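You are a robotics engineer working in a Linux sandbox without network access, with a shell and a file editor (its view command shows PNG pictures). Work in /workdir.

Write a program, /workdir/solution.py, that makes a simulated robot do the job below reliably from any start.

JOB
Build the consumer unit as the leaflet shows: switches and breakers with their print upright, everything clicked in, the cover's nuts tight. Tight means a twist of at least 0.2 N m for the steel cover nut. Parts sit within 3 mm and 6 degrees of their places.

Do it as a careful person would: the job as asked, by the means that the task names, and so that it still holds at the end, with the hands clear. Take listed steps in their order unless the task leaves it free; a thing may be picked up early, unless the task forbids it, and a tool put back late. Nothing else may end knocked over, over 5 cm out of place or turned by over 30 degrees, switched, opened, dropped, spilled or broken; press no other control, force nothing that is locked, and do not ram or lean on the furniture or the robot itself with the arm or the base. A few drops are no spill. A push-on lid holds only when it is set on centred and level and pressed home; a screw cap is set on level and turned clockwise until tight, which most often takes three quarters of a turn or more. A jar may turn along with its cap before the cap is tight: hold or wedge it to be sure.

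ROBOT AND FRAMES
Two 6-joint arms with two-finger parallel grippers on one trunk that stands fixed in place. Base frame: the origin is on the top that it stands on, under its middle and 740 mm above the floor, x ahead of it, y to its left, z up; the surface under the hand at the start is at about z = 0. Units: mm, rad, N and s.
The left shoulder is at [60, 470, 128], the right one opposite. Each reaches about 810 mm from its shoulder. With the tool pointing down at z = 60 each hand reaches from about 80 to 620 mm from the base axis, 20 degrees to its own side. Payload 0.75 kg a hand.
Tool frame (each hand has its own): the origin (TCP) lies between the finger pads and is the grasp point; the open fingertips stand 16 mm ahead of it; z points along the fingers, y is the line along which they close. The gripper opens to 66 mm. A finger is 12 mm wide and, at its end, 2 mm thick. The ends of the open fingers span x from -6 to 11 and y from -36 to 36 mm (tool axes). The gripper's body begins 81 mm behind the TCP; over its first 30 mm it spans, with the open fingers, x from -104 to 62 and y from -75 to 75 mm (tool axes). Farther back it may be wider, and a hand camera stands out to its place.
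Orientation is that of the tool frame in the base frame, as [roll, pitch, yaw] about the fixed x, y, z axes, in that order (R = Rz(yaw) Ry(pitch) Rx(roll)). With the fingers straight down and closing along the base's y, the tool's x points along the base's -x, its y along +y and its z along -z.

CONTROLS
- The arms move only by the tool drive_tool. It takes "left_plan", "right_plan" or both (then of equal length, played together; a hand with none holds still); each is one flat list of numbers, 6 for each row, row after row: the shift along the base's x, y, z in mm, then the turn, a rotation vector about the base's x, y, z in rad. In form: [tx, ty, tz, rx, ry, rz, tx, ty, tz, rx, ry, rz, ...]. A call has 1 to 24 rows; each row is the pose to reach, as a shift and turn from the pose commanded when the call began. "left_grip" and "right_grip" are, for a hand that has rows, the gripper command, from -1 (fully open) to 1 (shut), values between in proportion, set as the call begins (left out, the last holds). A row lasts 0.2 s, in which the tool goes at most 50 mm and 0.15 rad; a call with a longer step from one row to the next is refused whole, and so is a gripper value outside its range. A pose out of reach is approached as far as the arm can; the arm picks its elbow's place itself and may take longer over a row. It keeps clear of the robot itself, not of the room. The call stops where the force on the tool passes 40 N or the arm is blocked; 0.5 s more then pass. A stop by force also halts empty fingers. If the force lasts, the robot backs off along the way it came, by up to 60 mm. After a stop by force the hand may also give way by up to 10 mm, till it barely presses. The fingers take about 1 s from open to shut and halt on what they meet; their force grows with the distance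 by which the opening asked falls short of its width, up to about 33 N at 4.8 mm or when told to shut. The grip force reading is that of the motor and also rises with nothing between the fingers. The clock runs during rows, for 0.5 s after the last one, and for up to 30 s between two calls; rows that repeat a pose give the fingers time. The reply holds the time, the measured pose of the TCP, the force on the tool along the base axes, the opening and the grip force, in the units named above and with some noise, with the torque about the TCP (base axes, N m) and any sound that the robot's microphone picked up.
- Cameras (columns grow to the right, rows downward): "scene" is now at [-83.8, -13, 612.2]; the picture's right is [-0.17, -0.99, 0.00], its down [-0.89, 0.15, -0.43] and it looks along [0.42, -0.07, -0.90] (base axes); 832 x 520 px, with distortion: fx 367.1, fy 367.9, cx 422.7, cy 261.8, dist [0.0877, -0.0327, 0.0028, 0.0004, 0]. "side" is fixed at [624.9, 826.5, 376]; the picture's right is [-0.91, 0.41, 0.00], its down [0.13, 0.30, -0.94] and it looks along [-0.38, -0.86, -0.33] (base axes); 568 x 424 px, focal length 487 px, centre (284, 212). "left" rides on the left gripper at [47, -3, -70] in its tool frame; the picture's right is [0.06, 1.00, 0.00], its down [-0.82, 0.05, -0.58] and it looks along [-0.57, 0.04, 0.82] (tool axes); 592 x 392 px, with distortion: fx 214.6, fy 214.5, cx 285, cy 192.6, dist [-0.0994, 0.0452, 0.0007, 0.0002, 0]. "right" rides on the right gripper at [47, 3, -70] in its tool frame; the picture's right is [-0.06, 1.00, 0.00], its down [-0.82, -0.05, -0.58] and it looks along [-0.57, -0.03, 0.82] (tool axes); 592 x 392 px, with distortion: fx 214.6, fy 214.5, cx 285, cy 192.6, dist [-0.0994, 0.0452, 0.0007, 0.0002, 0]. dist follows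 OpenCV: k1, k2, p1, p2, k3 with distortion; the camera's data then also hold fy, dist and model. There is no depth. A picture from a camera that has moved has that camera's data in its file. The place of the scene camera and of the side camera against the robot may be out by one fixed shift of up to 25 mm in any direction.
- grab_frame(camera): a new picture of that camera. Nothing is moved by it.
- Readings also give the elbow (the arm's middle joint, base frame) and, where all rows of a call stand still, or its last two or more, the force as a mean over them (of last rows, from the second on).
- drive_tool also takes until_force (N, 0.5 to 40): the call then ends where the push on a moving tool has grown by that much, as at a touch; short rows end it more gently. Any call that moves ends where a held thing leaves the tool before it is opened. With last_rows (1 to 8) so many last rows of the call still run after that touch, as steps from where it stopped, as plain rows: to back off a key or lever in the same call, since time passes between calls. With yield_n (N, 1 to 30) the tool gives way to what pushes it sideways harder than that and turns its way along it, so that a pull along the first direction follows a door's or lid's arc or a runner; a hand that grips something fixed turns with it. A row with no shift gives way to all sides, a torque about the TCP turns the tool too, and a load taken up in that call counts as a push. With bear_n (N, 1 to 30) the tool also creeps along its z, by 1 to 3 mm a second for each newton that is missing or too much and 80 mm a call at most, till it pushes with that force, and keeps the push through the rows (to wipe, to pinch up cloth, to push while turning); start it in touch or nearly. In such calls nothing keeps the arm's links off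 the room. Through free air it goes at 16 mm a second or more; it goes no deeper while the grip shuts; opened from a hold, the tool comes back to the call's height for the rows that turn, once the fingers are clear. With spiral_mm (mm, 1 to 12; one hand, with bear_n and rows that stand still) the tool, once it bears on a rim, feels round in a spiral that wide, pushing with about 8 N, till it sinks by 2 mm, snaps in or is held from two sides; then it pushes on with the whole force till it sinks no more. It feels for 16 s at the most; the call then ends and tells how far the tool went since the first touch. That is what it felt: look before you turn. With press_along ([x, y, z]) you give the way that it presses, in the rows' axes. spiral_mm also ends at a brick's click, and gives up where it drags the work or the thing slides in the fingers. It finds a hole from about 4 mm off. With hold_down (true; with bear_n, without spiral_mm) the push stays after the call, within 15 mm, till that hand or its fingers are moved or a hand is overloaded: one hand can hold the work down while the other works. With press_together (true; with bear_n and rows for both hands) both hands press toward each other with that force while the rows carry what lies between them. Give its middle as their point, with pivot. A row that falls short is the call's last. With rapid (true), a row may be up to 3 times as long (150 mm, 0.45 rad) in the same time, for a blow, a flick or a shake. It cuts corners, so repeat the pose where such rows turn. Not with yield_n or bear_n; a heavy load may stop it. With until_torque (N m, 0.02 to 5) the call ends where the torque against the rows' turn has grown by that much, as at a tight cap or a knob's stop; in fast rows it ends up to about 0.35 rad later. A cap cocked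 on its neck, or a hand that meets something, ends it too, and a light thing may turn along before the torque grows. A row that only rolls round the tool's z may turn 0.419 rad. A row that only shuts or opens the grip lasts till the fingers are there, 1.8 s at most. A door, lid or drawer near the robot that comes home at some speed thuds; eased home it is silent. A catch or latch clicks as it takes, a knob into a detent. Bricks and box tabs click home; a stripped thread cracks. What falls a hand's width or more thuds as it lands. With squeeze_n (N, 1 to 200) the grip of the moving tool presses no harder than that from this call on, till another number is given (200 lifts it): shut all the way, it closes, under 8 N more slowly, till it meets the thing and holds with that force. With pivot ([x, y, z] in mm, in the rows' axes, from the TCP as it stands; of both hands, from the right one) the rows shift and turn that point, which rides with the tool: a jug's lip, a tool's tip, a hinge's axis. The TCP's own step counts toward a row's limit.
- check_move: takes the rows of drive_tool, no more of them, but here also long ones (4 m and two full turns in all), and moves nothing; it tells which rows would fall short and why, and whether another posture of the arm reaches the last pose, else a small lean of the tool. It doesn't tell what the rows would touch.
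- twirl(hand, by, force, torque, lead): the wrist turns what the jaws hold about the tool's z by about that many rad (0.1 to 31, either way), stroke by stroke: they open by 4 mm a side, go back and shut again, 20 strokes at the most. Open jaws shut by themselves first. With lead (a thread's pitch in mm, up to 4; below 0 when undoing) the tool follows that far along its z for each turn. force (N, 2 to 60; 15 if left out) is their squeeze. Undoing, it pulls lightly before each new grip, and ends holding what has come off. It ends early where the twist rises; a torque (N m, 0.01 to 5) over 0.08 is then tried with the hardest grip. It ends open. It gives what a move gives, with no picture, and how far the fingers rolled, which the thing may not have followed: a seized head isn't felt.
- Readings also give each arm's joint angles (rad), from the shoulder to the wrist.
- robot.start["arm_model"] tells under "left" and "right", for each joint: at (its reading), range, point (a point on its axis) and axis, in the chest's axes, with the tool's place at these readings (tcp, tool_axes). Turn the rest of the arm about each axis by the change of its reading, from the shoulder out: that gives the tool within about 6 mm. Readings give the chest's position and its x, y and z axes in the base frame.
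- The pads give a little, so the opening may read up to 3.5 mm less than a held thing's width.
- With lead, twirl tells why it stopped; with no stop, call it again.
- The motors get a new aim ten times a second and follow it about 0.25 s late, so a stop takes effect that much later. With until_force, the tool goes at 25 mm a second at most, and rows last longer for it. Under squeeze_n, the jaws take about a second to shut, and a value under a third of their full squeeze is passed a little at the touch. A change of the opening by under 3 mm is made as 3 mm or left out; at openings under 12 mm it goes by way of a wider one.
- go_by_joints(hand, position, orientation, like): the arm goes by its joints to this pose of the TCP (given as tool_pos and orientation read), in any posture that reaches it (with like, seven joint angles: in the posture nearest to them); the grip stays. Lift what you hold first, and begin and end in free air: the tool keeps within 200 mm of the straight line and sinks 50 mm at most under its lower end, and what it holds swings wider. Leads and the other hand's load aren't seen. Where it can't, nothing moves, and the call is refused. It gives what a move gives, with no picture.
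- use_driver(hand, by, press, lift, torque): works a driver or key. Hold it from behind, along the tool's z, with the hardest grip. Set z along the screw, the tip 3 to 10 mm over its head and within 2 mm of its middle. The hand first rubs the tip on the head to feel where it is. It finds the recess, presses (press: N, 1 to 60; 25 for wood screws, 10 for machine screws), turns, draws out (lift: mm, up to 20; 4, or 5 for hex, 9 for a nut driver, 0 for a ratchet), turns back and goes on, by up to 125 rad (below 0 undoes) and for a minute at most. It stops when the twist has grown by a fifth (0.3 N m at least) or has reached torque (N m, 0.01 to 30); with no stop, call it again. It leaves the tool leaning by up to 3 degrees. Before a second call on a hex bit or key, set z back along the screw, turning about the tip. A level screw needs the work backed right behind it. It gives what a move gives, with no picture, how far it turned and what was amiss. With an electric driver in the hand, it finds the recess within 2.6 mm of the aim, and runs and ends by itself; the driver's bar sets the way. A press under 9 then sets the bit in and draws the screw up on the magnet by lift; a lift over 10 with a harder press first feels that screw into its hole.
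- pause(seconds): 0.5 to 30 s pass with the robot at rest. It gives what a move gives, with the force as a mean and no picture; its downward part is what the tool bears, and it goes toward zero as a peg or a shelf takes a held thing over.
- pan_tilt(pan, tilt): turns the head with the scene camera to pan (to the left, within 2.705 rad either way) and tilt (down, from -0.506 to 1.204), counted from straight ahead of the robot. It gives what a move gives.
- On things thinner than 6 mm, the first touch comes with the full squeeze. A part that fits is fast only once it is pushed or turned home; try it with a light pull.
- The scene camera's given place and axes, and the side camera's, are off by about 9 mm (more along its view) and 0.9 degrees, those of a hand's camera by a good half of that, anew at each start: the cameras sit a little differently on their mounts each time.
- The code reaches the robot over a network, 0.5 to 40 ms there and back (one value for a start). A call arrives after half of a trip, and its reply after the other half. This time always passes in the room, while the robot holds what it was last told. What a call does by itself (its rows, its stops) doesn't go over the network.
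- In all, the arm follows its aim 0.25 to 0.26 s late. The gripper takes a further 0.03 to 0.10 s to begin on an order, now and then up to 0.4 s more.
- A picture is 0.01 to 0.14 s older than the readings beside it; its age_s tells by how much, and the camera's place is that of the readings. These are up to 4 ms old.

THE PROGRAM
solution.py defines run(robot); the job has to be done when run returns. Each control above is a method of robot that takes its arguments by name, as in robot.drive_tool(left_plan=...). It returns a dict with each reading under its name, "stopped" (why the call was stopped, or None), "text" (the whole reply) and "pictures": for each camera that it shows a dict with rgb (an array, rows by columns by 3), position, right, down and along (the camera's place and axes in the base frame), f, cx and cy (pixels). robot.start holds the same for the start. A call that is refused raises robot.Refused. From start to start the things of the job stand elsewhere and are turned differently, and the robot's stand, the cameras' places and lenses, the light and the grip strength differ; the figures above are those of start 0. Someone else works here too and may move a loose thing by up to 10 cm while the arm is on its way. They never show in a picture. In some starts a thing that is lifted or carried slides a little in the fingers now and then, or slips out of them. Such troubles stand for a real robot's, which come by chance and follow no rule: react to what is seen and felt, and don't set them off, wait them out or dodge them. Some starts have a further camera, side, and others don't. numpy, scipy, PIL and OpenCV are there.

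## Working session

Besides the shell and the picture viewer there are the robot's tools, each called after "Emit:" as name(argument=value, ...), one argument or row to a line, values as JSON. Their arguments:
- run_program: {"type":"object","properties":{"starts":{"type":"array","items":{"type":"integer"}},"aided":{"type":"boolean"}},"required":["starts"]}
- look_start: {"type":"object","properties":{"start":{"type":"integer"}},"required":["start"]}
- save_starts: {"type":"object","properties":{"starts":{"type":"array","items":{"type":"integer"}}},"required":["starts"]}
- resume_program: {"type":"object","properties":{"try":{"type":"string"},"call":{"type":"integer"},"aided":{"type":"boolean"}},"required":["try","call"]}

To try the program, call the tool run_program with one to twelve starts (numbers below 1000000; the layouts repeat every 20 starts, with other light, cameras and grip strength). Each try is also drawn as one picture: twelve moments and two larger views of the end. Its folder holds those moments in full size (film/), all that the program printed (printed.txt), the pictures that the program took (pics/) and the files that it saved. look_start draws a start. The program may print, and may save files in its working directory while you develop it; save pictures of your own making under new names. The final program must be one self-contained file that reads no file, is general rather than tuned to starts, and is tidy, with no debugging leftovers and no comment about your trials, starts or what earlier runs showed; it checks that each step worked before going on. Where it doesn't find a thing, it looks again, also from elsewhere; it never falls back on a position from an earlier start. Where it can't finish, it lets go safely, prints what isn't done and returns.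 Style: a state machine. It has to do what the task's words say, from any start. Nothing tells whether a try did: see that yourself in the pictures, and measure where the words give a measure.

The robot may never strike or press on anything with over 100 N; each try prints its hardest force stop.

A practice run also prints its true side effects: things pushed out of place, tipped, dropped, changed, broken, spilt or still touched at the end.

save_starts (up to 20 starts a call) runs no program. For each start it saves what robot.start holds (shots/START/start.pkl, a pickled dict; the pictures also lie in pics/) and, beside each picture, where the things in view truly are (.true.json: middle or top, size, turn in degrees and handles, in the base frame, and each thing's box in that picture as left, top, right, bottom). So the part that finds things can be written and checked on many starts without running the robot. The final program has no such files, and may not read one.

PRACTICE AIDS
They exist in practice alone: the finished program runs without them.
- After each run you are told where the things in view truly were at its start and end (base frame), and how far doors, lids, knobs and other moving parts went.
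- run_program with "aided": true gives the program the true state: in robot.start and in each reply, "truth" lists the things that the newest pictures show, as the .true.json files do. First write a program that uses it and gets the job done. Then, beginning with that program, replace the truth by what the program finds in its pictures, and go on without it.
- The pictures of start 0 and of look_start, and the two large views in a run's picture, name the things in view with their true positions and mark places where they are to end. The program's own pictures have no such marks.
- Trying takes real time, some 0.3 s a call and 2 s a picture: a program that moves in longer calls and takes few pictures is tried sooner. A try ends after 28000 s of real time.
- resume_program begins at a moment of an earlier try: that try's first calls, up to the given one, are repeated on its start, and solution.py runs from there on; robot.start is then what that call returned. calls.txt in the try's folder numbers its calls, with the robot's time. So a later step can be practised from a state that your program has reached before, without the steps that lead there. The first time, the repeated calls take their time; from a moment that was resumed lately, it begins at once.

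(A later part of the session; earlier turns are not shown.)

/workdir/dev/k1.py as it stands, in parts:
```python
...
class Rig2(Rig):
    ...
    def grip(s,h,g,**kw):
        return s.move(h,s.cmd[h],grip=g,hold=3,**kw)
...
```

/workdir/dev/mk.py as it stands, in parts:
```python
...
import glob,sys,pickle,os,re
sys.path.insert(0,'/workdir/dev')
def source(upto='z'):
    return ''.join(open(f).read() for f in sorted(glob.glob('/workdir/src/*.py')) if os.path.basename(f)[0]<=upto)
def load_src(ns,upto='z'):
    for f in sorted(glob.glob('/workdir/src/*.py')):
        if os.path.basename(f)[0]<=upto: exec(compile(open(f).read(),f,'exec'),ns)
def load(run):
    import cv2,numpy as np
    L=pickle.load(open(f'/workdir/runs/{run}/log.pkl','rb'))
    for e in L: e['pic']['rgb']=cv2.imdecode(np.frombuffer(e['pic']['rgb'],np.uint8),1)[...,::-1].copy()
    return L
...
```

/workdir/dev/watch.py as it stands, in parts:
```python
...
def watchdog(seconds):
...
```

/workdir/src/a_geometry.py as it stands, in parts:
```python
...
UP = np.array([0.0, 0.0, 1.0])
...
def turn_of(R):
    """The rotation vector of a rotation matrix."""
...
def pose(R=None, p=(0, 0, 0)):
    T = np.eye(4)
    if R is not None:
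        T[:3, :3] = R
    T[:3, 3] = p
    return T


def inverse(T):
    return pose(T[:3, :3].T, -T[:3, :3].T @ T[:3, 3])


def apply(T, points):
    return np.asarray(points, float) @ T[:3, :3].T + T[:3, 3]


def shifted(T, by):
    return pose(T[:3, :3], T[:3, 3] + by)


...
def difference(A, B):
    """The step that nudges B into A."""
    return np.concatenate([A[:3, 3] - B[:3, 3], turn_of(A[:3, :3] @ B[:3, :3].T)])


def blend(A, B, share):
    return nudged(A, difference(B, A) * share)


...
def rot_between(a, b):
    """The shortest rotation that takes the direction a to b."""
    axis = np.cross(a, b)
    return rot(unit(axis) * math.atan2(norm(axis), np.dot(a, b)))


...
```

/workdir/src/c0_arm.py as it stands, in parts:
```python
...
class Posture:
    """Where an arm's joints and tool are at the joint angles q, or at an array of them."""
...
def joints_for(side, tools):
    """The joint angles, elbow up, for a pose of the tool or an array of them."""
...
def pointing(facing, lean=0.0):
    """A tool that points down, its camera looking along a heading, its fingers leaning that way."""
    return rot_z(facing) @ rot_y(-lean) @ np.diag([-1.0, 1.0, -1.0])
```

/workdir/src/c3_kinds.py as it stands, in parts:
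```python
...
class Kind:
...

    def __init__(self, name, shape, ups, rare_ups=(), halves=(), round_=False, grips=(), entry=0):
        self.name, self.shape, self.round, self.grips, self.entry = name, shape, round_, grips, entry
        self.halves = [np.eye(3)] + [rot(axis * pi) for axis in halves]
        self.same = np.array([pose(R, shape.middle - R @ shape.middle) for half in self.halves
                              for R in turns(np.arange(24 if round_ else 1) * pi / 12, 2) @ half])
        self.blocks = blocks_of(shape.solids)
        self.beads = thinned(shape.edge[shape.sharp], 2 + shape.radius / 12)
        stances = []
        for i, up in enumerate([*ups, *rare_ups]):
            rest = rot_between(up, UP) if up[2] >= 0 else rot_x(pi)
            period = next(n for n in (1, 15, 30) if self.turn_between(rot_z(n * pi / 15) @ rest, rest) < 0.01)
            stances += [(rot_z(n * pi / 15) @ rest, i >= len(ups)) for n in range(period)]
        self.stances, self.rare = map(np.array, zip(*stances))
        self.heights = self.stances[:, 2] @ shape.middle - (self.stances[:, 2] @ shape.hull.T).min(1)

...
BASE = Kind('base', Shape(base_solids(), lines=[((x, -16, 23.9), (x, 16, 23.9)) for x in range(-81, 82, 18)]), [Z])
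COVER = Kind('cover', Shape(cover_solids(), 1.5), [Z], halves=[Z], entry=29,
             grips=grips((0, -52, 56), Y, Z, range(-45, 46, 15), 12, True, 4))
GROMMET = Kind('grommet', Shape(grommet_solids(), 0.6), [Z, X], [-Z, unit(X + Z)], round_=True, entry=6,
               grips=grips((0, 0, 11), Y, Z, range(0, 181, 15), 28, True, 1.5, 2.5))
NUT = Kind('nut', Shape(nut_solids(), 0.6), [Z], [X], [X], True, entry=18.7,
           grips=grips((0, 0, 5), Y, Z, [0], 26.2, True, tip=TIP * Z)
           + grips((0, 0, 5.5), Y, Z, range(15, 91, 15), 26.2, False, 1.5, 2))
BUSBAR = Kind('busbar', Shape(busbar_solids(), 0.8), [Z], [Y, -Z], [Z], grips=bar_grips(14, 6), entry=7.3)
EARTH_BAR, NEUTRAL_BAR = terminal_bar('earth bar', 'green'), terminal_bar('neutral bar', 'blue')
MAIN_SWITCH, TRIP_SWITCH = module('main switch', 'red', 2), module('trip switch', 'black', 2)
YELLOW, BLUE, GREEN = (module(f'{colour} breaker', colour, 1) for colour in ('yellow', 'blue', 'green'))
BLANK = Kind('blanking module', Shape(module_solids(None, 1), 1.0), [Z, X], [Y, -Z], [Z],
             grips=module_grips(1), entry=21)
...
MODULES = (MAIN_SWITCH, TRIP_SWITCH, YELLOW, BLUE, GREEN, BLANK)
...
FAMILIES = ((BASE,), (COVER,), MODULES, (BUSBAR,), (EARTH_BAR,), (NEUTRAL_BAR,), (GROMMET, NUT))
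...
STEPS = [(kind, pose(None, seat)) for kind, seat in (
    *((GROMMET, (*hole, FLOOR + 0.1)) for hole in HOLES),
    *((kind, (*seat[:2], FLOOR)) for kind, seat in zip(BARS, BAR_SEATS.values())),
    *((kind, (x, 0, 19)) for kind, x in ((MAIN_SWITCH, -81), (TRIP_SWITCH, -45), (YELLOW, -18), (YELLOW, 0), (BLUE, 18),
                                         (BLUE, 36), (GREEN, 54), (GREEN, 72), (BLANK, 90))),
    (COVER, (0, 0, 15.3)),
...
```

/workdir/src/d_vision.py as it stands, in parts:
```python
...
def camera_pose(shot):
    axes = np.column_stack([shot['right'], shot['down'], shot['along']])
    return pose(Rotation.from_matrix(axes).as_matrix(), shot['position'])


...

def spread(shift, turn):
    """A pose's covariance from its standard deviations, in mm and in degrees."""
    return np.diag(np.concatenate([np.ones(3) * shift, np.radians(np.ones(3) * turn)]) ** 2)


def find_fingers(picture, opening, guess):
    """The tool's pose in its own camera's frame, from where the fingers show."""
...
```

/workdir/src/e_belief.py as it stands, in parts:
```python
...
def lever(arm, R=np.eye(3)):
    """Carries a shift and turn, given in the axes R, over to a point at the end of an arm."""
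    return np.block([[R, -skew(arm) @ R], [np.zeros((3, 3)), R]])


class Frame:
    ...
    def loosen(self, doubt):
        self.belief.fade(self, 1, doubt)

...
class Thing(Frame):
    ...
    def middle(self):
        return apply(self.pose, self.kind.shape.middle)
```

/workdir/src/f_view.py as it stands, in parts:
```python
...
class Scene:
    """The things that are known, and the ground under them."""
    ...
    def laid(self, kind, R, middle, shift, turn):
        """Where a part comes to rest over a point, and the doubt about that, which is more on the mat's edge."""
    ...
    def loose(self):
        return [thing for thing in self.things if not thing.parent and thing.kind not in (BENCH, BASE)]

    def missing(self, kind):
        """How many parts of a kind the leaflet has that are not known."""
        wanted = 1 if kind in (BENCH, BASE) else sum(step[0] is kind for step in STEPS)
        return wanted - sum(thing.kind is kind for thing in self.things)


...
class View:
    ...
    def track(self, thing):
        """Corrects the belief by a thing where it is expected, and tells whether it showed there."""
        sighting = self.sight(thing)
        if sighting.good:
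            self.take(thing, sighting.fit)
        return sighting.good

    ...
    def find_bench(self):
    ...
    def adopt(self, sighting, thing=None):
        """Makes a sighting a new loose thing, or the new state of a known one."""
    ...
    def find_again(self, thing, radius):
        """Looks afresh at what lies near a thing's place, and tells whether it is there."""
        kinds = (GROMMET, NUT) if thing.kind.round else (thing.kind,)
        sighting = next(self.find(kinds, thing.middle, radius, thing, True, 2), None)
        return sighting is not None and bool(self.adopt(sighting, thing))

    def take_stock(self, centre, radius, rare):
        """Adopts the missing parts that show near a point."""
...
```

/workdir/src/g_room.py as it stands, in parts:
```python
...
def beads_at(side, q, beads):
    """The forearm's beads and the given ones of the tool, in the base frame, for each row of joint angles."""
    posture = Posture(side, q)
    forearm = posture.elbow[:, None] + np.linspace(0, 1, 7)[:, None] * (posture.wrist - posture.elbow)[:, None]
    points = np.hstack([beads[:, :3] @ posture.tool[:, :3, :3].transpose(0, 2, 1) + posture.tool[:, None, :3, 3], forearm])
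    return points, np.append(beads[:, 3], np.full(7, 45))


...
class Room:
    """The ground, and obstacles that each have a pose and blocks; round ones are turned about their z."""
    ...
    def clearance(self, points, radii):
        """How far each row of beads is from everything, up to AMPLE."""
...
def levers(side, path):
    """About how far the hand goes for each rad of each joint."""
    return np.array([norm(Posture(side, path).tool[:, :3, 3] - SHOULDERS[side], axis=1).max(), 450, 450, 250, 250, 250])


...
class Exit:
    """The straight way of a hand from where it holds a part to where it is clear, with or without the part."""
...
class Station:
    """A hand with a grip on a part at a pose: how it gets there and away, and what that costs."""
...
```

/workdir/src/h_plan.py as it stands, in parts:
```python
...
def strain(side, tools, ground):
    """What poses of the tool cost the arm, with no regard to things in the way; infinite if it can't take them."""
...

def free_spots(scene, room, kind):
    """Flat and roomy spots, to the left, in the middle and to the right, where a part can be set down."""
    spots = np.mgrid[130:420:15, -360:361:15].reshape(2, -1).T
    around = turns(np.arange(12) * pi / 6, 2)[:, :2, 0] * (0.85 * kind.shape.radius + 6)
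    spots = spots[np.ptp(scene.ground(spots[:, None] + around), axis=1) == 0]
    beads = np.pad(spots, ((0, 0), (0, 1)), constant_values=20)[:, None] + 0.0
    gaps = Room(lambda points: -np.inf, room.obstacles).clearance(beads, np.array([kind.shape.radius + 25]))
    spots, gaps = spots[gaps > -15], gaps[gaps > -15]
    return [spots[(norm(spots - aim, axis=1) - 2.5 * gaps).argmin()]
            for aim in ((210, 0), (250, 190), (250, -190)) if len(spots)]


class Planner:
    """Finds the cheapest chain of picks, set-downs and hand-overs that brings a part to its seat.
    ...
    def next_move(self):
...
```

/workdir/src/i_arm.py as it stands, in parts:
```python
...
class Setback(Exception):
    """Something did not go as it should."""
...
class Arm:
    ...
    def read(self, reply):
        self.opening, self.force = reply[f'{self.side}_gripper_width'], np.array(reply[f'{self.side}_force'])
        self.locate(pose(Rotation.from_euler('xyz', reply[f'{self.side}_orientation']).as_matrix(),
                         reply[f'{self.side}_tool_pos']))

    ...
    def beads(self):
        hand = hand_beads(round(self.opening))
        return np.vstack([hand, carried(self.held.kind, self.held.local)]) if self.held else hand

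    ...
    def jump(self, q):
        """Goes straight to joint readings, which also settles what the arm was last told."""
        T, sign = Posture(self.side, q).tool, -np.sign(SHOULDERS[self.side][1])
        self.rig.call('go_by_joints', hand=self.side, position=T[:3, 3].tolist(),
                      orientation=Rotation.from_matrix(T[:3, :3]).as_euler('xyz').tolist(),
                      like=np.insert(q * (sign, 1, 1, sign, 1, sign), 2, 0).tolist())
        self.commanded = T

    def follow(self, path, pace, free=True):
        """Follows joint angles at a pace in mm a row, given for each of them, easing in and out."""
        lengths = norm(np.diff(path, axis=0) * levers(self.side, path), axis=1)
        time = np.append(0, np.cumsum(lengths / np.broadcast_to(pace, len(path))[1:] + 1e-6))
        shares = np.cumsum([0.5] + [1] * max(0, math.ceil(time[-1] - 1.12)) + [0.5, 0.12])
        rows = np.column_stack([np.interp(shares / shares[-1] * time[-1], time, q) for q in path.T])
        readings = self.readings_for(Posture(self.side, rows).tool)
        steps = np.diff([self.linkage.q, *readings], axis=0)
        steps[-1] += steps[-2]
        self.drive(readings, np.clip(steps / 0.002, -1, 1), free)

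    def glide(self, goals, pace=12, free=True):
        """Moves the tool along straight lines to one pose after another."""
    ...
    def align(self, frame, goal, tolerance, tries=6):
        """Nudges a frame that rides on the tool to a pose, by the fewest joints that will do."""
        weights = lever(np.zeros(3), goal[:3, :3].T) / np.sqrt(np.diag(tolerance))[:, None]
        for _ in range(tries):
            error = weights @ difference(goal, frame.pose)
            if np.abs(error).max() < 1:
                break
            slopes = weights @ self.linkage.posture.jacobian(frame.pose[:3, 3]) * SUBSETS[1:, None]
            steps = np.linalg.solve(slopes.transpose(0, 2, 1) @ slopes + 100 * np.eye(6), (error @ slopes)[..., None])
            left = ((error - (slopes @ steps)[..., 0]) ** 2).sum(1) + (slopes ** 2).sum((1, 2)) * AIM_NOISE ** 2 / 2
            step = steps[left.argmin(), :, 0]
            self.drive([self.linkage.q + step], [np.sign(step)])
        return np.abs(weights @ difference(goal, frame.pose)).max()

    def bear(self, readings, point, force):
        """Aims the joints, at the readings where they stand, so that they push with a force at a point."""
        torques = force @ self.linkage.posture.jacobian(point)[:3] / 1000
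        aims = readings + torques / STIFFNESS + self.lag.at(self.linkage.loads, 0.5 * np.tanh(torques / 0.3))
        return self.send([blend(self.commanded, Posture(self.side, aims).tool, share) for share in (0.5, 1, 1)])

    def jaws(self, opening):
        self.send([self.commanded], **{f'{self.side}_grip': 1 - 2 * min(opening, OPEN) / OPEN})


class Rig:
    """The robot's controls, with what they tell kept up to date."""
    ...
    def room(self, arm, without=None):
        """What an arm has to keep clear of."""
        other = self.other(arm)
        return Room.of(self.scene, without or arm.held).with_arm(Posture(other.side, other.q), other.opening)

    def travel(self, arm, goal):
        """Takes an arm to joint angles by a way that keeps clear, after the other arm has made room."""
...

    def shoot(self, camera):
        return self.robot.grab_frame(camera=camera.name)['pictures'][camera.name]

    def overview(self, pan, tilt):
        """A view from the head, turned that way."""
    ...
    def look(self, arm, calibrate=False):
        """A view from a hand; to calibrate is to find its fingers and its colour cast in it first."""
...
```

```bash
cd /workdir; cat > dev/ed.py <<'E'
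def sub(f,a,b,n=1):
    f=f if '/' in f else '/workdir/src/'+f
    s=open(f).read(); assert s.count(a)>=1,(f,a); assert n==0 or s.count(a)==n,(f,a,s.count(a)); open(f,'w').write(s.replace(a,b))
E
cat > src/j_job.py <<'E'


# ---------------------------------------------------------------- the job

SWEEP = [(x, y) for y in (0, 250, -250, 420, -420) for x in (400, 230, 540)]
HEAD_AIMS = ((0.0, 1.0), (0.35, 0.95), (-0.35, 0.95))
PRESSES = (18, 25, 30, 34)


class Job:
    """The state machine: each state is a method that does one thing and returns the next state."""

    def __init__(self, robot):
        self.scene = Scene()
        self.rig = Rig(robot, self.scene)
        self.steps, self.thing, self.move = list(STEPS), None, None
        self.spent = collections.Counter()

    def run(self):
        state = self.prepare
        while state:
            self.spent[state.__name__] += 1
            if self.spent[state.__name__] > 12:
                state = self.finish
            try:
                state = state()
            except Setback as setback:
                print(f'Setback: {setback}')
                state = self.recover

    @property
    def seat_pose(self):
        return self.scene.base.pose @ self.steps[0][1]

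    # Finding things

    def prepare(self):
        """Clears the head's view, and finds the mat, the base and the parts in it."""
        scene = self.scene
        for arm in self.rig.arms:
            arm.jump(arm.home)
        view = self.rig.overview(*HEAD_AIMS[(self.spent['prepare'] - 1) % len(HEAD_AIMS)])
        if not scene.bench and (sighting := view.find_bench()):
            scene.bench = view.adopt(sighting)
        if scene.bench:
            view.take_stock(TABLE.mean(0), 620, False)
        return self.calibrate if scene.base else self.prepare

    def calibrate(self):
        """Lets each hand find its fingers and the base, which ties the cameras and the arms together."""
        for arm in self.rig.arms:
            for distance in (190, 150, 220):
                self.rig.aim_at(self.scene.base.middle - 30 * UP, distance, [arm])
                if self.rig.look(arm, calibrate=True).track(self.scene.base):
                    break
            else:
                raise Setback(f'the {arm.side} hand does not see the base')
        return self.choose

    def choose(self):
        """Picks the part for the next step, leaving its like to the last seat of that kind."""
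        if not self.steps:
            return self.finish
        kind, scene = self.steps[0][0], self.scene
        family = next(family for family in FAMILIES if kind in family)
        things = [thing for thing in scene.loose() if thing.kind is kind] or [
            thing for thing in scene.loose() if thing.kind in family and not thing.inspected and scene.missing(thing.kind) < 0]
        if not things:
            return self.search
        last = scene.base.pose @ [seat for other, seat in self.steps if other is kind][-1]
        self.thing = min(things, key=lambda thing: thing.middle @ (last - self.seat_pose)[:3, 3])
        return self.inspect

    def search(self):
        """Looks for a missing part: from the head, or with the hands all over the table, in turn."""
        kind, scene, rig = self.steps[0][0], self.scene, self.rig
        if self.spent['search'] % 2:
            for arm in rig.arms:
                rig.travel(arm, arm.home)
            rig.overview(*HEAD_AIMS[self.spent['search'] // 2 % len(HEAD_AIMS)]).take_stock(TABLE.mean(0), 620, True)
            return self.choose
        for spot in SWEEP:
            view = rig.look(rig.aim_at(np.append(spot, 0), 170, rig.arms))
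            view.take_stock(np.array(spot), 170, True)
            if any(thing.kind is kind for thing in scene.loose()):
                break
        return self.choose

    def inspect(self):
        """Has a close look at the part and at what stands round it."""
        thing, scene = self.thing, self.scene
        view = self.rig.look(self.rig.aim_at(thing.middle, 90 + 0.5 * thing.kind.shape.radius, self.rig.arms))
        if not view.find_again(thing, 20):
            scene.things.remove(thing)
            view.take_stock(thing.middle, 130, True)
            return self.choose
        for other in [scene.base, *scene.loose()]:
            if other is not thing and norm(other.middle - thing.middle) < 70 + other.kind.shape.radius:
                view.track(other)
        thing.inspected = True
        return self.plan if thing.kind is self.steps[0][0] else self.choose

    # Moving a part

    def plan(self):
        self.move = Planner(self.scene, self.rig.arms, self.thing, self.steps[0][1]).next_move()
        if not self.move:
            raise Setback(f'no way was found to move the {self.thing.kind.name}')
        return getattr(self, self.move.action)

    def pick(self):
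        move, thing, rig = self.move, self.thing, self.rig
        tool = inverse(thing.pose) @ move.station.tool
        rig.travel(move.arm, move.station.empty.path[-1])
        if not rig.look(move.arm).track(thing):
            return self.inspect
        station = Station(rig.room(move.arm, thing), move.arm.side, thing.kind,
                          thing.pose @ tool @ inverse(move.grip.tool), move.grip, 0.0)
        if np.isinf(station.cost):
            return self.plan
        self.grasp(move.arm, move.grip, station)
        move.arm.follow(np.vstack([move.arm.q, station.laden.path[1:]]), 12)
        self.watch(move.arm)
        return self.plan

    def grasp(self, arm, grip, station):
        """Brings the open fingers round the part, under the camera's eye, and shuts them."""
        thing, tool = self.thing, inverse(self.thing.pose) @ station.tool
        arm.jaws(station.opening)
        for short in (reach_in(thing.kind, tool) + 4, 3):
            arm.glide([thing.pose @ shifted(tool, -short * tool[:3, 2])])
            if not self.rig.look(arm).track(thing):
                raise Setback(f'the {thing.kind.name} is not where it was')
            if short > 3:
                arm.align(arm.tool, thing.pose @ shifted(tool, -short * tool[:3, 2]), sizes((2.5, 1.5, 4), 2.5), 3)
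        arm.align(arm.tool, thing.pose @ tool, sizes((1.0, 1.2, 1.3), 1.5))
        arm.jaws(0)
        if not -4.5 < arm.opening - grip.width < 3:
            raise Setback(f'the fingers shut to {arm.opening} mm on the {thing.kind.name}')
        held = inverse(arm.tool.pose) @ thing.pose
        centred = rot_between(held[:3, :3] @ tool[:3, 1], Y)
        held = pose(centred) @ shifted(held, -Y * apply(held, tool[:3, 3])[1])
        if thing.parent:
            self.rig.other(arm).held = None
        thing.put(held, spread((1.5, 0.5, 1.5), (1.5, 4, 1.5)), arm.tool)
        arm.held, arm.grip = thing, grip

    def watch(self, arm, things=()):
        """Checks that the part is still in the fingers, measures how it sits there, and tracks other things."""
        thing, view = arm.held, self.rig.look(arm)
        thing.loosen(spread((0.5, 0.1, 0.5), (0.3, 1.5, 0.3)))
        if not view.track(thing):
            thing.loosen(spread((5, 0.5, 5), (3, 15, 3)))
            if not view.track(thing) and arm.opening < arm.grip.width - 4.5:
                raise Setback(f'the {thing.kind.name} has left the fingers')
        return [view.track(other) for other in things]

    def let_go(self, arm, gap):
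        """Opens the fingers and draws them off the part."""
        thing, width = self.thing, arm.grip.width
        arm.jaws(width + gap)
        arm.held = None
        way = Exit(self.rig.room(arm, thing), arm.side, thing.kind, thing.pose, arm.tool.pose, arm.opening, False)
        if way.path is None:
            arm.glide([shifted(arm.tool.pose, -40 * arm.tool.pose[:3, 2])])
        else:
            arm.follow(way.path, 12)

    def set_down(self):
        arm, thing, at = self.move.arm, self.thing, self.move.station.at
        self.rig.travel(arm, self.move.station.laden.path[-1])
        self.watch(arm)
        arm.glide([shifted(at, 6 * UP) @ inverse(thing.local)])
        arm.align(thing, shifted(at, 6 * UP), sizes((5, 5, 3), (1.5, 1.5, 180)), 3)
        arm.glide([shifted(at, -2 * UP) @ inverse(thing.local)], 4, False)
        thing.put(*self.scene.laid(thing.kind, at[:3, :3], thing.middle, 3, 4))
        self.let_go(arm, self.move.station.opening - arm.grip.width)
        return self.plan if self.rig.look(arm).track(thing) else self.inspect

    def hand_over(self):
        giver, (_, taker, grip, station, _), thing, rig = self.move.arm, self.move.taker, self.thing, self.rig
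        rig.travel(giver, joints_for(giver.side, self.move.station.tool))
        self.watch(giver)
        station = Station(rig.room(taker, thing), taker.side, thing.kind, thing.pose, grip, 1.0, lifts=False)
        if np.isinf(station.cost):
            return self.plan
        rig.travel(taker, station.empty.path[-1])
        if not rig.look(taker).track(thing):
            raise Setback(f'the {taker.side} hand does not see the {thing.kind.name}')
        self.grasp(taker, grip, Station(rig.room(taker, thing), taker.side, thing.kind, thing.pose, grip, 1.0, lifts=False))
        self.let_go(giver, 12)
        self.watch(taker)
        return self.plan

    # Building it in

    def seat(self):
        """Lowers the part into its seat, lining it up just above what guides it in."""
        arm, thing, base = self.move.arm, self.thing, self.scene.base
        kind, seat = thing.kind, inverse(base.pose) @ self.move.station.at
        aside, above = 6 * X * (kind in MODULES), (kind.entry + 3) * UP

        def over(offset):
            return base.pose @ shifted(seat, offset)

        self.rig.travel(arm, self.move.station.laden.path[-1])
        self.find_seat(arm)
        height = (inverse(base.pose) @ thing.pose - seat)[2, 3]
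        arm.glide([over(aside + up) @ inverse(thing.local) for up in (max(height - 10, above[2] + 8) * UP, above + 3 * UP)])
        for _ in range(3):
            for _ in range(3):
                self.find_seat(arm)
                before = arm.linkage.q
                arm.align(thing, over(above), kind.tolerance)
                if norm(arm.linkage.q - before) < 0.02:
                    break
            arm.glide([over(-UP) @ inverse(thing.local)], 5, False)
            if difference(thing.pose, over(0))[2] < kind.proud + 2:
                return self.tighten if kind is NUT else self.press
            arm.glide([over(above) @ inverse(thing.local)], 5)
        raise Setback(f'the {kind.name} does not go into its seat')

    def find_seat(self, arm):
        base = self.scene.base
        seated = [thing for thing in self.scene.things if thing.parent is base]
        base.loosen(spread((0.3, 0.3, 0), (0, 0, 0.1)))
        if not any(self.watch(arm, [base, *seated[-1:]])):
            raise Setback('the base is not where it was')

    def press(self):
        arm, thing, heard = self.move.arm, self.thing, len(self.rig.heard)
        for force in PRESSES:
            arm.bear(arm.linkage.q, thing.middle, -force * UP)
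            if len(self.rig.heard) > heard:
                break
        arm.bear(arm.linkage.q, thing.middle, -2 * UP)
        return self.release

    def tighten(self):
        return self.release

    def release(self):
        thing, base = self.thing, self.scene.base
        thing.put(inverse(base.pose) @ self.move.station.at, spread(2, 3), base)
        self.let_go(self.move.arm, 10)
        return self.check

    def check(self):
        thing, base = self.thing, self.scene.base
        view = self.rig.look(self.move.arm)
        base.loosen(spread((1, 1, 0), (0, 0, 0.4)))
        view.track(base)
        view.track(thing)
        self.steps.pop(0)
        self.spent.clear()
        return self.choose

    def recover(self):
        return None

    def finish(self):
        for arm in self.rig.arms:
            self.rig.travel(arm, arm.home)
        return None


def run(robot):
    Job(robot).run()
E
python3 - <<'E'
import sys; sys.path.insert(0,'/workdir/dev')
from ed import sub
sub('d_vision.py','''def spread(shift, turn):
    """A pose's covariance from its standard deviations, in mm and in degrees."""
    return np.diag(np.concatenate([np.ones(3) * shift, np.radians(np.ones(3) * turn)]) ** 2)


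''','')
sub('a_geometry.py','''def blend(A''','''def sizes(shift, turn):
    """A step's six sizes, from mm and degrees."""
    return np.concatenate([np.ones(3) * shift, np.radians(np.ones(3) * turn)])


def spread(shift, turn):
    """A pose's covariance from its standard deviations, in mm and degrees."""
    return np.diag(sizes(shift, turn) ** 2)


def blend(A''')
sub('i_arm.py','np.sqrt(np.diag(tolerance))[:, None]','tolerance[:, None]')
sub('i_arm.py','''        lengths = norm(np.diff(path, axis=0) * levers(self.side, path), axis=1)
        time = np.append(0, np.cumsum(lengths / np.broadcast_to(pace, len(path))[1:] + 1e-6))
''','''        lengths = norm(np.diff(path, axis=0) * levers(self.side, path), axis=1)
        steps = np.array([difference(B, A) for A, B in itertools.pairwise(Posture(self.side, path).tool)])
        time = np.append(0, np.cumsum(1e-6 + np.max([lengths / np.broadcast_to(pace, len(path))[1:],
                                                     norm(steps[:, :3], axis=1) / 43, norm(steps[:, 3:], axis=1) / 0.13], 0)))
''')
sub('i_arm.py','''    def shoot(self''','''    def aim_at(self, point, distance, arms):
        """Points the handiest of these arms at a point, from a distance, and returns it."""
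        tools = np.array([pose(R, point - distance * R[:, 2]) for R in (
            pointing(facing, lean) for facing in np.arange(12) * pi / 6 for lean in (0, 0.3, 0.6, 0.9))])
        options = []
        for arm in arms:
            q = joints_for(arm.side, tools)
            costs = strain(arm.side, tools, 0) + 0.15 * norm(q - arm.q, axis=1)
            options += [(cost, arm, goal) for cost, goal in zip(costs, q) if np.isfinite(cost)]
        for _, arm, goal in sorted(options, key=lambda option: option[0]):
            if Room.of(self.scene, arm.held).clearance(*beads_at(arm.side, goal[None], arm.beads()))[0] > 22:
                self.travel(arm, goal)
                if arm.opening < OPEN - 3 and not arm.held:
                    arm.jaws(OPEN)
                return arm
        if distance > 300:
            raise Setback('no hand can look there')
        return self.aim_at(point, distance + 40, arms)

    def shoot(self''')
sub('h_plan.py',"""def free_spots(""",'''def reach_in(kind, tool):
    """How far the fingertips of a grip reach past the part's nearest edge between them."""
    points = apply(inverse(tool), kind.beads)
    return TIP[2] - points[np.abs(points[:, 0] - TIP[0]) < 16, 2].min()


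def free_spots(''')
sub('c3_kinds.py','''grips=(), entry=0):
        self.name, self.shape, self.round, self.grips, self.entry = name, shape, round_, grips, entry
''','''grips=(), entry=0, proud=1):
        self.name, self.shape, self.round, self.grips = name, shape, round_, grips
        self.entry, self.proud = entry, proud
        self.tolerance = sizes((0.7, 0.7, 1.5), (1.2, 1.2, 180 if round_ else 42 / shape.high[:2].max()))
''')
E
cat > dev/devrun.py <<'E'
"""dev wrapper: runs the src with logging; solution.py is a stub while developing"""
import os,sys,time,pickle,traceback,re
os.environ['OMP_NUM_THREADS']=os.environ['OPENBLAS_NUM_THREADS']='1'
sys.path.insert(0,'/workdir/dev')
import mk,watch
class Rec:
    def __init__(s,robot,f):
        s._r=robot; s.Refused=robot.Refused; s.start=robot.start; s.f=f; s.n=0; s.last=robot.start; s.truth=robot.start.get('truth'); s.t=robot.start.get('t',0); s.dump('start',{},robot.start)
    def dump(s,name,args,reply):
        if s.f is None: return
        r=dict(reply); r['pictures']={c:{k:v for k,v in p.items() if k!='rgb'} for c,p in reply.get('pictures',{}).items()}
        pickle.dump((name,args,r),s.f); s.f.flush()
    def __getattr__(s,name):
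        def call(**a):
            try: r=getattr(s._r,name)(**a)
            except s.Refused as e:
                s.dump(name,a,{'refused':str(e)}); raise
            s.n+=1; s.dump(name,a,r); s.truth=r.get('truth') or s.truth
            if 't' in r: s.last=r; s.t=r['t']
            return r
        return call
def main(robot,script,seconds=4000):
    watch.watchdog(seconds); real=sys.stdout; sys.stdout=open('out.txt','w',buffering=1); t=time.process_time()
    ns={'START':int(re.search(r'start(\d+)',os.getcwd()).group(1))}
    try:
        open('src.py','w').write(mk.source()); exec(compile(mk.source(),'src.py','exec'),ns)
        ns['ROBOT']=Rec(robot,open('replies.pkl','wb'))
        for f in ('/workdir/dev/hooks.py',script):
            open('dev_'+os.path.basename(f),'w').write(open(f).read()); exec(compile(open(f).read(),f,'exec'),ns)
        ns['experiment'](ns['ROBOT'])
    except Exception: traceback.print_exc(file=sys.stdout)
    finally:
        print('END cpu %.0f'%(time.process_time()-t)); sys.stdout.flush(); sys.stdout=real
E
cat > dev/hooks.py <<'E'
"""logging hooks, exec'd in the src namespace (ROBOT = recording robot)"""
import time as _time, pickle as _pickle
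np.set_printoptions(suppress=True,precision=1,linewidth=200,floatmode='fixed')
KEY={'base':BASE,'cover':COVER,'grommet':GROMMET,'busbar':BUSBAR,'earth':EARTH_BAR,'neutral':NEUTRAL_BAR,'main':MAIN_SWITCH,'trip':TRIP_SWITCH,'yellow b':YELLOW,'blue b':BLUE,'green b':GREEN,'blanking':BLANK}
def kind_of(t): return next((k for a,k in KEY.items() if a in t['name']),None)
def fs(d): return '[%.1f %.1f %.1f|%.1f %.1f %.1f]'%(*d[:3],*np.degrees(d[3:]))
def true_of(thing):
    c=[t for t in ROBOT.truth or [] if kind_of(t) is thing.kind]
    return min(c,key=lambda t:norm(thing.middle-t['centre'])) if c else None
def vs_truth(thing):
    t=true_of(thing)
    return '' if t is None else 'err%s tilt %.0f/%.0f'%(thing.middle-t['centre'],np.degrees(np.arccos(np.clip(thing.pose[2,2],-1,1))),t['tilt'])
def wrap(cls,name):
    old=getattr(cls,name)
    def deco(f):
        @functools.wraps(old)
        def new(*a,**k): return f(old,*a,**k)
        setattr(cls,name,new)
    return deco
for _n in [n for n in vars(Job) if n in 'prepare calibrate choose search inspect plan pick set_down hand_over seat press push tighten release check recover finish relocate clear undo'.split()]:
    @wrap(Job,_n)
    def _(old,self):
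        c=_time.process_time(); print('== %s  #%d t%.0f'%(old.__name__,ROBOT.n,ROBOT.t),self.thing.kind.name if self.thing and old.__name__!='choose' else '')
        try: return old(self)
        finally:
            if old.__name__=='plan' and self.move:
                m=self.move; print('   ->',m.action,m.arm.side,'grip z',m.grip.tool[:3,2],'w',m.grip.width,'tilt %.0f'%np.degrees(np.arccos(-m.station.tool[2,2])),'at',m.station.tool[:3,3],'tight %.1f'%m.station.empty.tightest,'q',np.degrees(joints_for(m.arm.side,m.station.tool)).round())
            if _time.process_time()-c>3: print('   cpu %.1f'%(_time.process_time()-c))
@wrap(View,'sight')
def _(old,self,thing,*a,**k):
    s=old(self,thing,*a,**k); s.view=self; self.last=s; SIGHTS.append(s); del SIGHTS[:-KEEP]; return s
SIGHTS=[]; KEEP=1
@wrap(View,'track')
def _(old,self,thing,*a,**k):
    before=inverse(self.camera.pose)@thing.pose; ok=old(self,thing,*a,**k); s=self.last; d=difference(inverse(self.camera.pose)@thing.pose,before); R=before[:3,:3].T
    print('   %s #%d %s m%.2f c%.2f n%.0f'%('track' if ok else 'LOST ',ROBOT.n,thing.kind.name[:8],s.fit.match,s.surface.match,s.fit.support),fs(np.r_[R@d[:3],R@d[3:]]),vs_truth(thing)); return ok
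@wrap(View,'adopt')
def _(old,self,s,*a,**k):
    th=old(self,s,*a,**k); s.view=self; SIGHTS.append(s); del SIGHTS[:-KEEP]
    print('   adopt #%d %s m%.2f c%.2f n%.0f'%(ROBOT.n,s.kind.name,s.fit.match,s.surface.match,s.fit.support),th.middle,vs_truth(th)); return th
@wrap(Arm,'align')
def _(old,self,frame,goal,*a,**k):
    n=ROBOT.n; R=lever(np.zeros(3),goal[:3,:3].T); d=R@difference(frame.pose,goal); r=old(self,frame,goal,*a,**k)
    print('   align',fs(d),'->',fs(R@difference(frame.pose,goal)),'%d nudges'%(ROBOT.n-n)); return r
@wrap(Arm,'bear')
def _(old,self,*a,**k):
    p=self.tool.pose[:3,3].copy(); r=old(self,*a,**k); print('   bear',a[-1],'read',self.force,'|%.0f|'%norm(self.force),'moved',self.tool.pose[:3,3]-p,r or ''); return r
@wrap(Arm,'jaws')
def _(old,self,w,*a,**k):
    r=old(self,w,*a,**k)
    if w==0: print('   shut',self.opening)
    return r
@wrap(Rig,'call')
def _(old,self,control,**k):
    n=len(self.heard); r=old(self,control,**k)
    if r['stopped'] or len(self.heard)>n: print('   !! #%d'%ROBOT.n,control,r['stopped'] or '',self.heard[n:])
    return r
@wrap(Rig,'look')
def _(old,self,arm,*a,**k):
    p=arm.reading[:3,3].copy(); v=old(self,arm,*a,**k)
    if norm(arm.reading[:3,3]-p)>.5: print('   drift',arm.reading[:3,3]-p)
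    return v
def dump_scene(scene,name='scene.pkl'):
    _pickle.dump([(t.kind.name,t.pose) for t in scene.things],open(name,'wb'))
E
cat > dev/x_survey.py <<'E'
def experiment(robot):
    job=Job(robot); scene=job.scene
    job.spent['prepare']=1; job.prepare(); job.calibrate()
    for thing in sorted(scene.loose(),key=lambda t:-t.middle[1]):
        job.thing=thing; job.steps=[(thing.kind,STEPS[0][1])]
        try: job.inspect()
        except Setback as e: print('SETBACK',e)
    print('missing',{k.name:scene.missing(k) for f in FAMILIES for k in f if scene.missing(k)})
    dump_scene(scene)
    for a in job.rig.arms: print(a.side,'lag',(a.lag.gains*(1000,1,1)).T.round(2).tolist(),'errors',a.linkage.errors*1000,'gains',a.camera.gains.round(2).tolist())
E
cat > solution.py <<'E'
import sys
sys.path.insert(0, '/workdir/dev')
import devrun
def run(robot):
    devrun.main(robot, '/workdir/dev/x_survey.py', 900)
E
export OMP_NUM_THREADS=1; timeout 100 python3 -c "
import sys; sys.path.insert(0,'dev')
import mk; ns={}; mk.load_src(ns); exec(open('dev/hooks.py').read(),ns); print('ok')"
```

```text
ok
```

Emit:
run_program(
  starts=[0],
  aided=true,
)

```text
start 0: the program ran to its end; ended at 72 s after 41 calls; force stops 0; side effects: none; picture: runs/011_start0/film.png
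truly, at the start (base frame, mm): consumer unit base middle [367.0, -35.0, 52.0], turned -89.0 degrees; orange busbar middle [154.0, -149.0, 13.0], turned -99.0 degrees; white front cover middle [353.0, -360.0, 43.0], turned 1.0 degrees; cable grommet middle [493.0, 415.0, 14.0], turned -176.0 degrees; cable grommet middle [436.0, 289.0, 20.0], turned 113.0 degrees; blue neutral bar middle [175.0, 149.0, 15.0], turned -49.0 degrees; green earth bar middle [174.0, 14.0, 15.0], turned 79.0 degrees; red main switch middle [435.0, 341.0, 46.0], turned -89.0 degrees; black trip switch middle [531.0, 280.0, 27.0], turned 68.0 degrees; yellow breaker middle [312.0, 254.0, 46.0], turned -89.0 degrees; yellow breaker middle [314.0, 154.0, 46.0], turned -89.0 degrees; blue breaker middle [310.0, 354.0, 46.0], turned -89.0 degrees; blue breaker middle [313.0, 204.0, 46.0], turned -89.0 degrees; green breaker middle [311.0, 304.0, 46.0], turned -89.0 degrees; green breaker middle [438.0, 211.0, 46.0], turned -89.0 degrees; grey blanking module middle [420.0, -227.0, 18.0], turned -128.0 degrees
truly, at the end (base frame, mm): consumer unit base middle [367.0, -35.0, 52.0], turned -89.0 degrees; orange busbar middle [154.0, -149.0, 13.0], turned -99.0 degrees; white front cover middle [353.0, -360.0, 43.0], turned 1.0 degrees; cable grommet middle [493.0, 415.0, 14.0], turned -176.0 degrees; cable grommet middle [436.0, 289.0, 20.0], turned 113.0 degrees; blue neutral bar middle [175.0, 149.0, 15.0], turned -49.0 degrees; green earth bar middle [174.0, 14.0, 15.0], turned 79.0 degrees; red main switch middle [435.0, 341.0, 46.0], turned -89.0 degrees; black trip switch middle [531.0, 280.0, 27.0], turned 68.0 degrees; yellow breaker middle [312.0, 254.0, 46.0], turned -89.0 degrees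; yellow breaker middle [314.0, 154.0, 46.0], turned -89.0 degrees; blue breaker middle [310.0, 354.0, 46.0], turned -89.0 degrees; blue breaker middle [313.0, 204.0, 46.0], turned -89.0 degrees; green breaker middle [311.0, 304.0, 46.0], turned -89.0 degrees; green breaker middle [438.0, 211.0, 46.0], turned -89.0 degrees; grey blanking module middle [420.0, -227.0, 18.0], turned -128.0 degrees
```

```bash
cd /workdir; cat $(ls -d runs/* | tail -1)/out.txt | cut -c1-200
```

```text
== prepare  #0 t0 
   adopt #4 bench m0.76 c0.63 n739 [415.9 -23.3 135.9] 
   adopt #4 base m0.90 c0.96 n489 [356.2 -23.8  51.5] err[-10.8  11.2  -0.5] tilt 0/0
   adopt #4 cover m0.97 c0.98 n440 [ 338.6 -349.1   43.0] err[-14.4  10.9  -0.0] tilt 0/0
   adopt #4 main switch m0.96 c0.92 n124 [427.8 352.3  46.0] err[-7.2 11.3  0.0] tilt 0/0
   adopt #4 blanking module m0.95 c0.97 n53 [ 406.7 -216.7   17.6] err[-13.3  10.3  -0.4] tilt 90/90
   adopt #4 blue breaker m0.87 c0.87 n99 [303.0 366.7  46.0] err[-7.0 12.7  0.0] tilt 0/0
   adopt #4 yellow breaker m0.96 c0.89 n101 [304.2 267.1  46.0] err[-7.8 13.1  0.0] tilt 0/0
   adopt #4 main switch m0.90 c0.97 n76 [524.9 291.3  26.6] err[ 89.9 -49.7 -19.4] tilt 90/0
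   adopt #4 blue breaker m0.96 c0.89 n98 [305.0 217.3  46.0] err[-8.0 13.3  0.0] tilt 0/0
   adopt #4 green breaker m0.95 c0.88 n98 [304.2 317.8  46.0] err[-6.8 13.8  0.0] tilt 0/0
   adopt #4 green breaker m0.97 c0.89 n91 [430.5 223.6  46.1] err[-7.5 12.6  0.1] tilt 0/0
   adopt #4 yellow breaker m0.96 c0.87 n97 [305.4 167.4  46.1] err[-8.6 13.4  0.1] tilt 0/0
   adopt #4 busbar m0.94 c0.92 n108 [ 144.9 -137.3    3.2] err[-9.1 11.7 -9.8] tilt 21/20
   adopt #4 earth bar m0.91 c0.92 n69 [165.9  29.0  11.8] err[-8.1 15.0 -3.2] tilt 87/90
   adopt #4 neutral bar m0.79 c0.83 n91 [169.4 165.6   7.7] err[-5.6 16.6 -7.3] tilt 105/90
   adopt #4 grommet m0.81 c0.85 n23 [427.1 299.1  23.1] err[-8.9 10.1  3.1] tilt 90/0
   adopt #4 nut m0.98 c0.80 n23 [244.9 100.7  14.5] 
   cpu 7.0
== calibrate  #4 t6 
   drift [ 0.5 -0.8  0.5]
   track #6 base m0.71 c0.94 n454 [18.9 4.4 9.9|-2.3 -4.6 5.1] err[-2.6 13.6 -0.5] tilt 0/0
   drift [-0.7 -0.7 -0.4]
   track #9 base m0.91 c0.96 n518 [15.3 11.5 0.7|2.6 -2.3 4.0] err[-2.4 11.1 -0.5] tilt 0/0
== inspect  #9 t26 blue breaker
   drift [ 0.8 -0.4 -0.1]
   adopt #12 blue breaker m0.95 c0.86 n221 [307.8 351.0  45.9] err[-2.2 -3.0 -0.1] tilt 0/0
   track #12 main swi m0.89 c0.90 n171 [15.7 6.0 1.7|0.3 -0.5 -0.6] err[3.0 6.3 0.3] tilt 0/0
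   track #12 yellow b m0.98 c0.90 n66 [3.0 1.3 0.3|0.3 -0.5 -0.3] err[3.4 5.3 0.1] tilt 0/0
   track #12 green br m0.93 c0.90 n147 [1.1 0.1 -0.6|0.3 0.4 -0.4] err[3.6 4.8 0.0] tilt 0/0
== inspect  #12 t32 main switch
   drift [ 0.4 -0.7  0.5]
   adopt #14 main switch m0.97 c0.94 n256 [437.0 346.7  45.9] err[ 2.0  5.7 -0.1] tilt 1/0
   adopt #14 grommet m0.77 c0.70 n33 [494.3 421.5  14.0] err[ 1.3  6.5 -0.0] tilt 90/90
== inspect  #14 t34 green breaker
   drift [ 0.4 -0.2  0.5]
   adopt #16 nut m0.78 c0.87 n29 [355.0 301.6  14.7] 
== inspect  #16 t37 grommet
   drift [ 0.3 -0.3  0.3]
   adopt #18 grommet m0.89 c0.93 n54 [438.0 292.4  19.4] err[ 2.0  3.4 -0.6] tilt 0/0
   track #18 main swi m0.87 c0.98 n134 [-0.6 -0.5 -3.5|-0.5 0.0 -0.5] err[ 99.3 -55.6 -19.2] tilt 90/0
   track #18 green br m0.96 c0.94 n109 [1.0 0.4 -0.5|0.6 -0.3 -0.0] err[ 2.7  5.3 -0.0] tilt 0/0
   track #18 main swi m0.97 c0.93 n403 [1.6 -0.0 -0.9|0.1 -1.3 -0.2] err[ 1.5  6.3 -0.1] tilt 0/0
   LOST  #18 nut m0.00 c0.00 n0 [0.0 0.0 0.0|0.0 0.0 0.0] 
== inspect  #18 t40 main switch
   drift [ 0.4 -0.3  0.6]
   adopt #20 trip switch m0.91 c0.96 n199 [532.6 287.4  26.9] err[ 1.6  7.4 -0.1] tilt 90/90
   track #20 green br m0.95 c0.95 n274 [0.3 -0.3 -0.1|0.1 0.5 0.2] err[ 1.1  6.4 -0.0] tilt 0/0
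   LOST  #20 main swi m0.00 c0.00 n0 [0.0 0.0 0.0|0.0 0.0 0.0] err[ 0.6  6.7 -0.2] tilt 0/0
== inspect  #20 t42 yellow breaker
   drift [ 0.6 -0.6  0.6]
   adopt #22 yellow breaker m0.96 c0.82 n201 [314.3 254.1  46.0] err[ 2.3  0.1 -0.0] tilt 0/0
   track #22 blue bre m0.95 c0.99 n37 [4.9 1.5 -1.1|0.1 -0.7 -0.1] err[-1.5  4.6 -0.2] tilt 0/0
   track #22 blue bre m0.95 c0.89 n164 [1.0 0.4 -0.1|0.2 0.7 0.2] err[-0.7  4.1  0.1] tilt 0/0
   track #22 yellow b m0.93 c0.89 n91 [0.9 0.6 -0.4|0.1 0.5 0.1] err[-0.8  3.7  0.1] tilt 0/0
   track #22 nut m0.70 c0.86 n37 [-1.8 8.2 0.4|0.1 0.1 -4.8] 
== inspect  #22 t45 green breaker
   drift [ 0.6 -1.1  0.4]
   adopt #24 green breaker m0.97 c0.89 n205 [434.5 215.6  46.0] err[-3.5  4.6 -0.0] tilt 0/0
   track #24 trip swi m0.95 c0.99 n211 [-0.1 1.9 -2.6|-0.1 0.0 -0.2] err[-3.9  8.9 -0.3] tilt 90/90
   track #24 blue bre m0.93 c0.87 n175 [0.2 0.0 -0.3|0.2 0.1 0.3] err[-3.8  4.7  0.1] tilt 0/0
   track #24 grommet m0.83 c0.95 n35 [0.7 -1.1 -0.7|-0.1 -0.4 0.5] err[-4.3  8.1 -0.7] tilt 0/0
== inspect  #24 t48 blue breaker
   drift [ 0.5 -1.2  0.1]
   adopt #26 blue breaker m0.97 c0.80 n208 [308.6 207.5  46.0] err[-4.4  3.5 -0.0] tilt 0/0
== inspect  #26 t50 yellow breaker
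   drift [ 0.9 -0.9  0.2]
   adopt #28 yellow breaker m0.96 c0.77 n208 [310.1 157.0  46.0] err[-3.9  3.0 -0.0] tilt 0/0
== inspect  #28 t52 neutral bar
   drift [ 0.8 -1.7  0.3]
   adopt #30 neutral bar m0.87 c0.88 n125 [171.4 147.7  14.7] err[-3.6 -1.3 -0.3] tilt 89/90
== inspect  #30 t54 nut
   drift [ 0.9 -1.7  0.6]
   adopt #32 nut m0.92 c0.89 n48 [248.8  85.0  14.5] 
   track #32 base m0.91 c0.95 n449 [4.4 -0.7 2.0|0.4 -0.0 0.0] err[-0.1  7.6 -0.3] tilt 0/0
   LOST  #32 earth ba m0.55 c0.39 n20 [0.0 0.0 0.0|0.0 0.0 0.0] err[ 0.9  3.2 -3.6] tilt 87/90
   track #32 neutral  m0.80 c0.72 n90 [-1.6 -5.2 2.5|-5.9 -0.6 -0.0] err[-7.0  2.2 -3.5] tilt 83/90
   track #32 yellow b m0.89 c0.87 n172 [-1.1 2.1 0.2|-0.0 -0.3 0.0] err[-4.2  5.0  0.0] tilt 0/0
== inspect  #32 t57 earth bar
   drift [ 0.7 -1.5  0.4]
   adopt #34 earth bar m0.79 c0.93 n128 [172.5  14.8  14.5] err[-1.5  0.8 -0.5] tilt 82/90
   track #34 base m0.94 c0.98 n524 [1.2 -0.4 -0.6|-0.1 -0.3 -0.1] err[ 0.3  6.7 -0.3] tilt 0/0
== inspect  #34 t59 busbar
   drift [-0.8 -0.8  0.1]
== inspect  #37 t66 blanking module
   adopt #39 blanking module m0.96 c1.00 n124 [ 419.1 -222.8   17.4] err[-0.9  4.2 -0.6] tilt 90/90
   track #39 base m0.87 c0.91 n474 [2.5 -2.6 -3.0|0.3 -0.7 -0.0] err[-2.4  5.5 -0.3] tilt 0/0
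   track #39 cover m0.92 c0.99 n199 [-1.3 -0.4 -1.7|-0.3 0.5 0.1] err[ 1.5  3.8 -0.3] tilt 1/0
== inspect  #39 t70 cover
   drift [-0.4 -0.2  0.2]
   cpu 6.4
missing {'cover': 1, 'green breaker': 1, 'busbar': 1}
left lag [[-0.76, -0.36, -0.01, 0.2, 0.32, -0.69], [1.0, 1.17, 0.97, 1.0, 0.94, 1.0], [0.98, 0.95, 0.89, 0.63, 0.24, 0.65]] errors [-14.0   1.9   6.2  63.9  50.9  42.5   0.0  -0.3  -0.4   4.1 -21.3   
right lag [[-1.4, -0.2, -0.88, 0.81, 1.19, -2.07], [1.0, 1.06, 1.06, 1.0, 0.94, 0.99], [1.12, 0.82, 0.8, 0.91, 0.8, 0.85]] errors [-11.8   0.4  -2.9  52.1   4.3  43.1   0.0   0.0  -0.1   0.1   1.0   0
END cpu 22
```

```bash
cd /workdir; cat >> dev/mk.py <<'E'
def replies(run):
    out=[]; f=open(f'/workdir/runs/{run}/replies.pkl','rb')
    while True:
        try: out.append(pickle.load(f))
        except Exception: return out
E
export OMP_NUM_THREADS=1; timeout 100 python3 - <<'E'
import sys; sys.path.insert(0,'dev')
import mk; mk.load_src(globals()); np.set_printoptions(suppress=True,precision=2,linewidth=200)
def rd(r,h): return pose(Rotation.from_euler('xyz',r[h+'_orientation']).as_matrix(),r[h+'_tool_pos'])
def fit(P,verbose=False):
    A=np.vstack([np.hstack([T[:3,:3],np.eye(3)]) for T,C in P]); b=np.concatenate([C[:3,3]-T[:3,3] for T,C in P])
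    x=np.linalg.lstsq(A,b,rcond=None)[0]; r=(b-A@x).reshape(-1,3); print(len(P),x,'rms',r.std(0))
    if verbose:
        for (T,C),e in zip(P,r): print(T[:3,3],C[:3,3]-apply(T,x[:3]),e,turn_of(T[:3,:3].T@C[:3,:3])*1000)
R=mk.replies('011_start0'); P=[]
for n,a,r in R:
    if 'left_tool_pos' in r: last=r
    if 'left' in r['pictures']: P.append((rd(last,'left'),camera_pose(r['pictures']['left'])))
fit(P,True)
for run in ('009_start5','009_start6'):
    L=mk.load(run)
    for h in SHOULDERS: fit([(rd(e['read'],h),camera_pose(e['pic'])) for e in L if e['cam']==h])
E
```

```text
14 [ 47.2   -2.87 -70.16  -0.46  -1.05  -0.1 ] rms [0.16 0.18 0.21]
[341.1 241.8 242.9] [-0.52 -1.01 -0.37] [-0.06  0.03 -0.27] [-488.6  -463.17 1459.01]
[330.5  24.6 201.4] [-0.6  -0.89 -0.05] [-0.14  0.16  0.04] [-490.06 -464.04 1459.34]
[303.1 357.6 167.5] [-0.16 -1.17 -0.47] [ 0.31 -0.13 -0.37] [-489.23 -462.87 1460.48]
[437.9 335.  168.7] [-0.43 -1.35  0.14] [ 0.03 -0.3   0.24] [-487.52 -463.83 1458.83]
[310.  296.7 165.4] [-0.52 -0.77  0.09] [-0.06  0.28  0.18] [-488.37 -464.98 1458.96]
[433.5 283.1 127. ] [-0.6  -0.98 -0.06] [-0.14  0.06  0.03] [-488.65 -464.4  1459.13]
[502.9 296.  142.8] [-0.34 -1.08  0.17] [ 0.12 -0.03  0.27] [-488.4  -463.85 1459.96]
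[308.6 246.1 165. ] [-0.62 -0.76  0.21] [-0.16  0.29  0.31] [-489.87 -463.72 1460.38]
[436.1 205.8 165.1] [-0.67 -1.2  -0.12] [-0.21 -0.15 -0.03] [-491.94 -464.31 1459.02]
[308.8 193.  165. ] [-0.65 -1.23 -0.35] [-0.19 -0.18 -0.26] [-490.33 -465.09 1459.68]
[308.9 141.5 165.5] [-0.37 -0.99 -0.26] [ 0.1   0.06 -0.16] [-490.53 -463.89 1460.3 ]
[169.4 141.2 118.6] [-0.31 -1.16 -0.19] [ 0.15 -0.11 -0.09] [-490.74 -464.24 1459.82]
[248.1  78.  115.2] [-0.23 -1.24  0.12] [ 0.23 -0.19  0.21] [-490.8  -463.06 1459.86]
[169.2   2.5 123. ] [-0.45 -0.86 -0.19] [ 0.01  0.19 -0.1 ] [-492.29 -465.12 1459.35]
28 [ 47.25  -2.81 -69.98   1.2    0.12   0.07] rms [0.21 0.19 0.18]
28 [ 47.3    2.82 -69.97   0.25   0.84  -0.6 ] rms [0.15 0.15 0.12]
28 [ 47.3   -2.86 -70.07   0.86  -0.01  -0.06] rms [0.14 0.17 0.15]
28 [ 47.28   2.78 -70.04   0.13   0.6   -0.49] rms [0.16 0.17 0.1 ]
```

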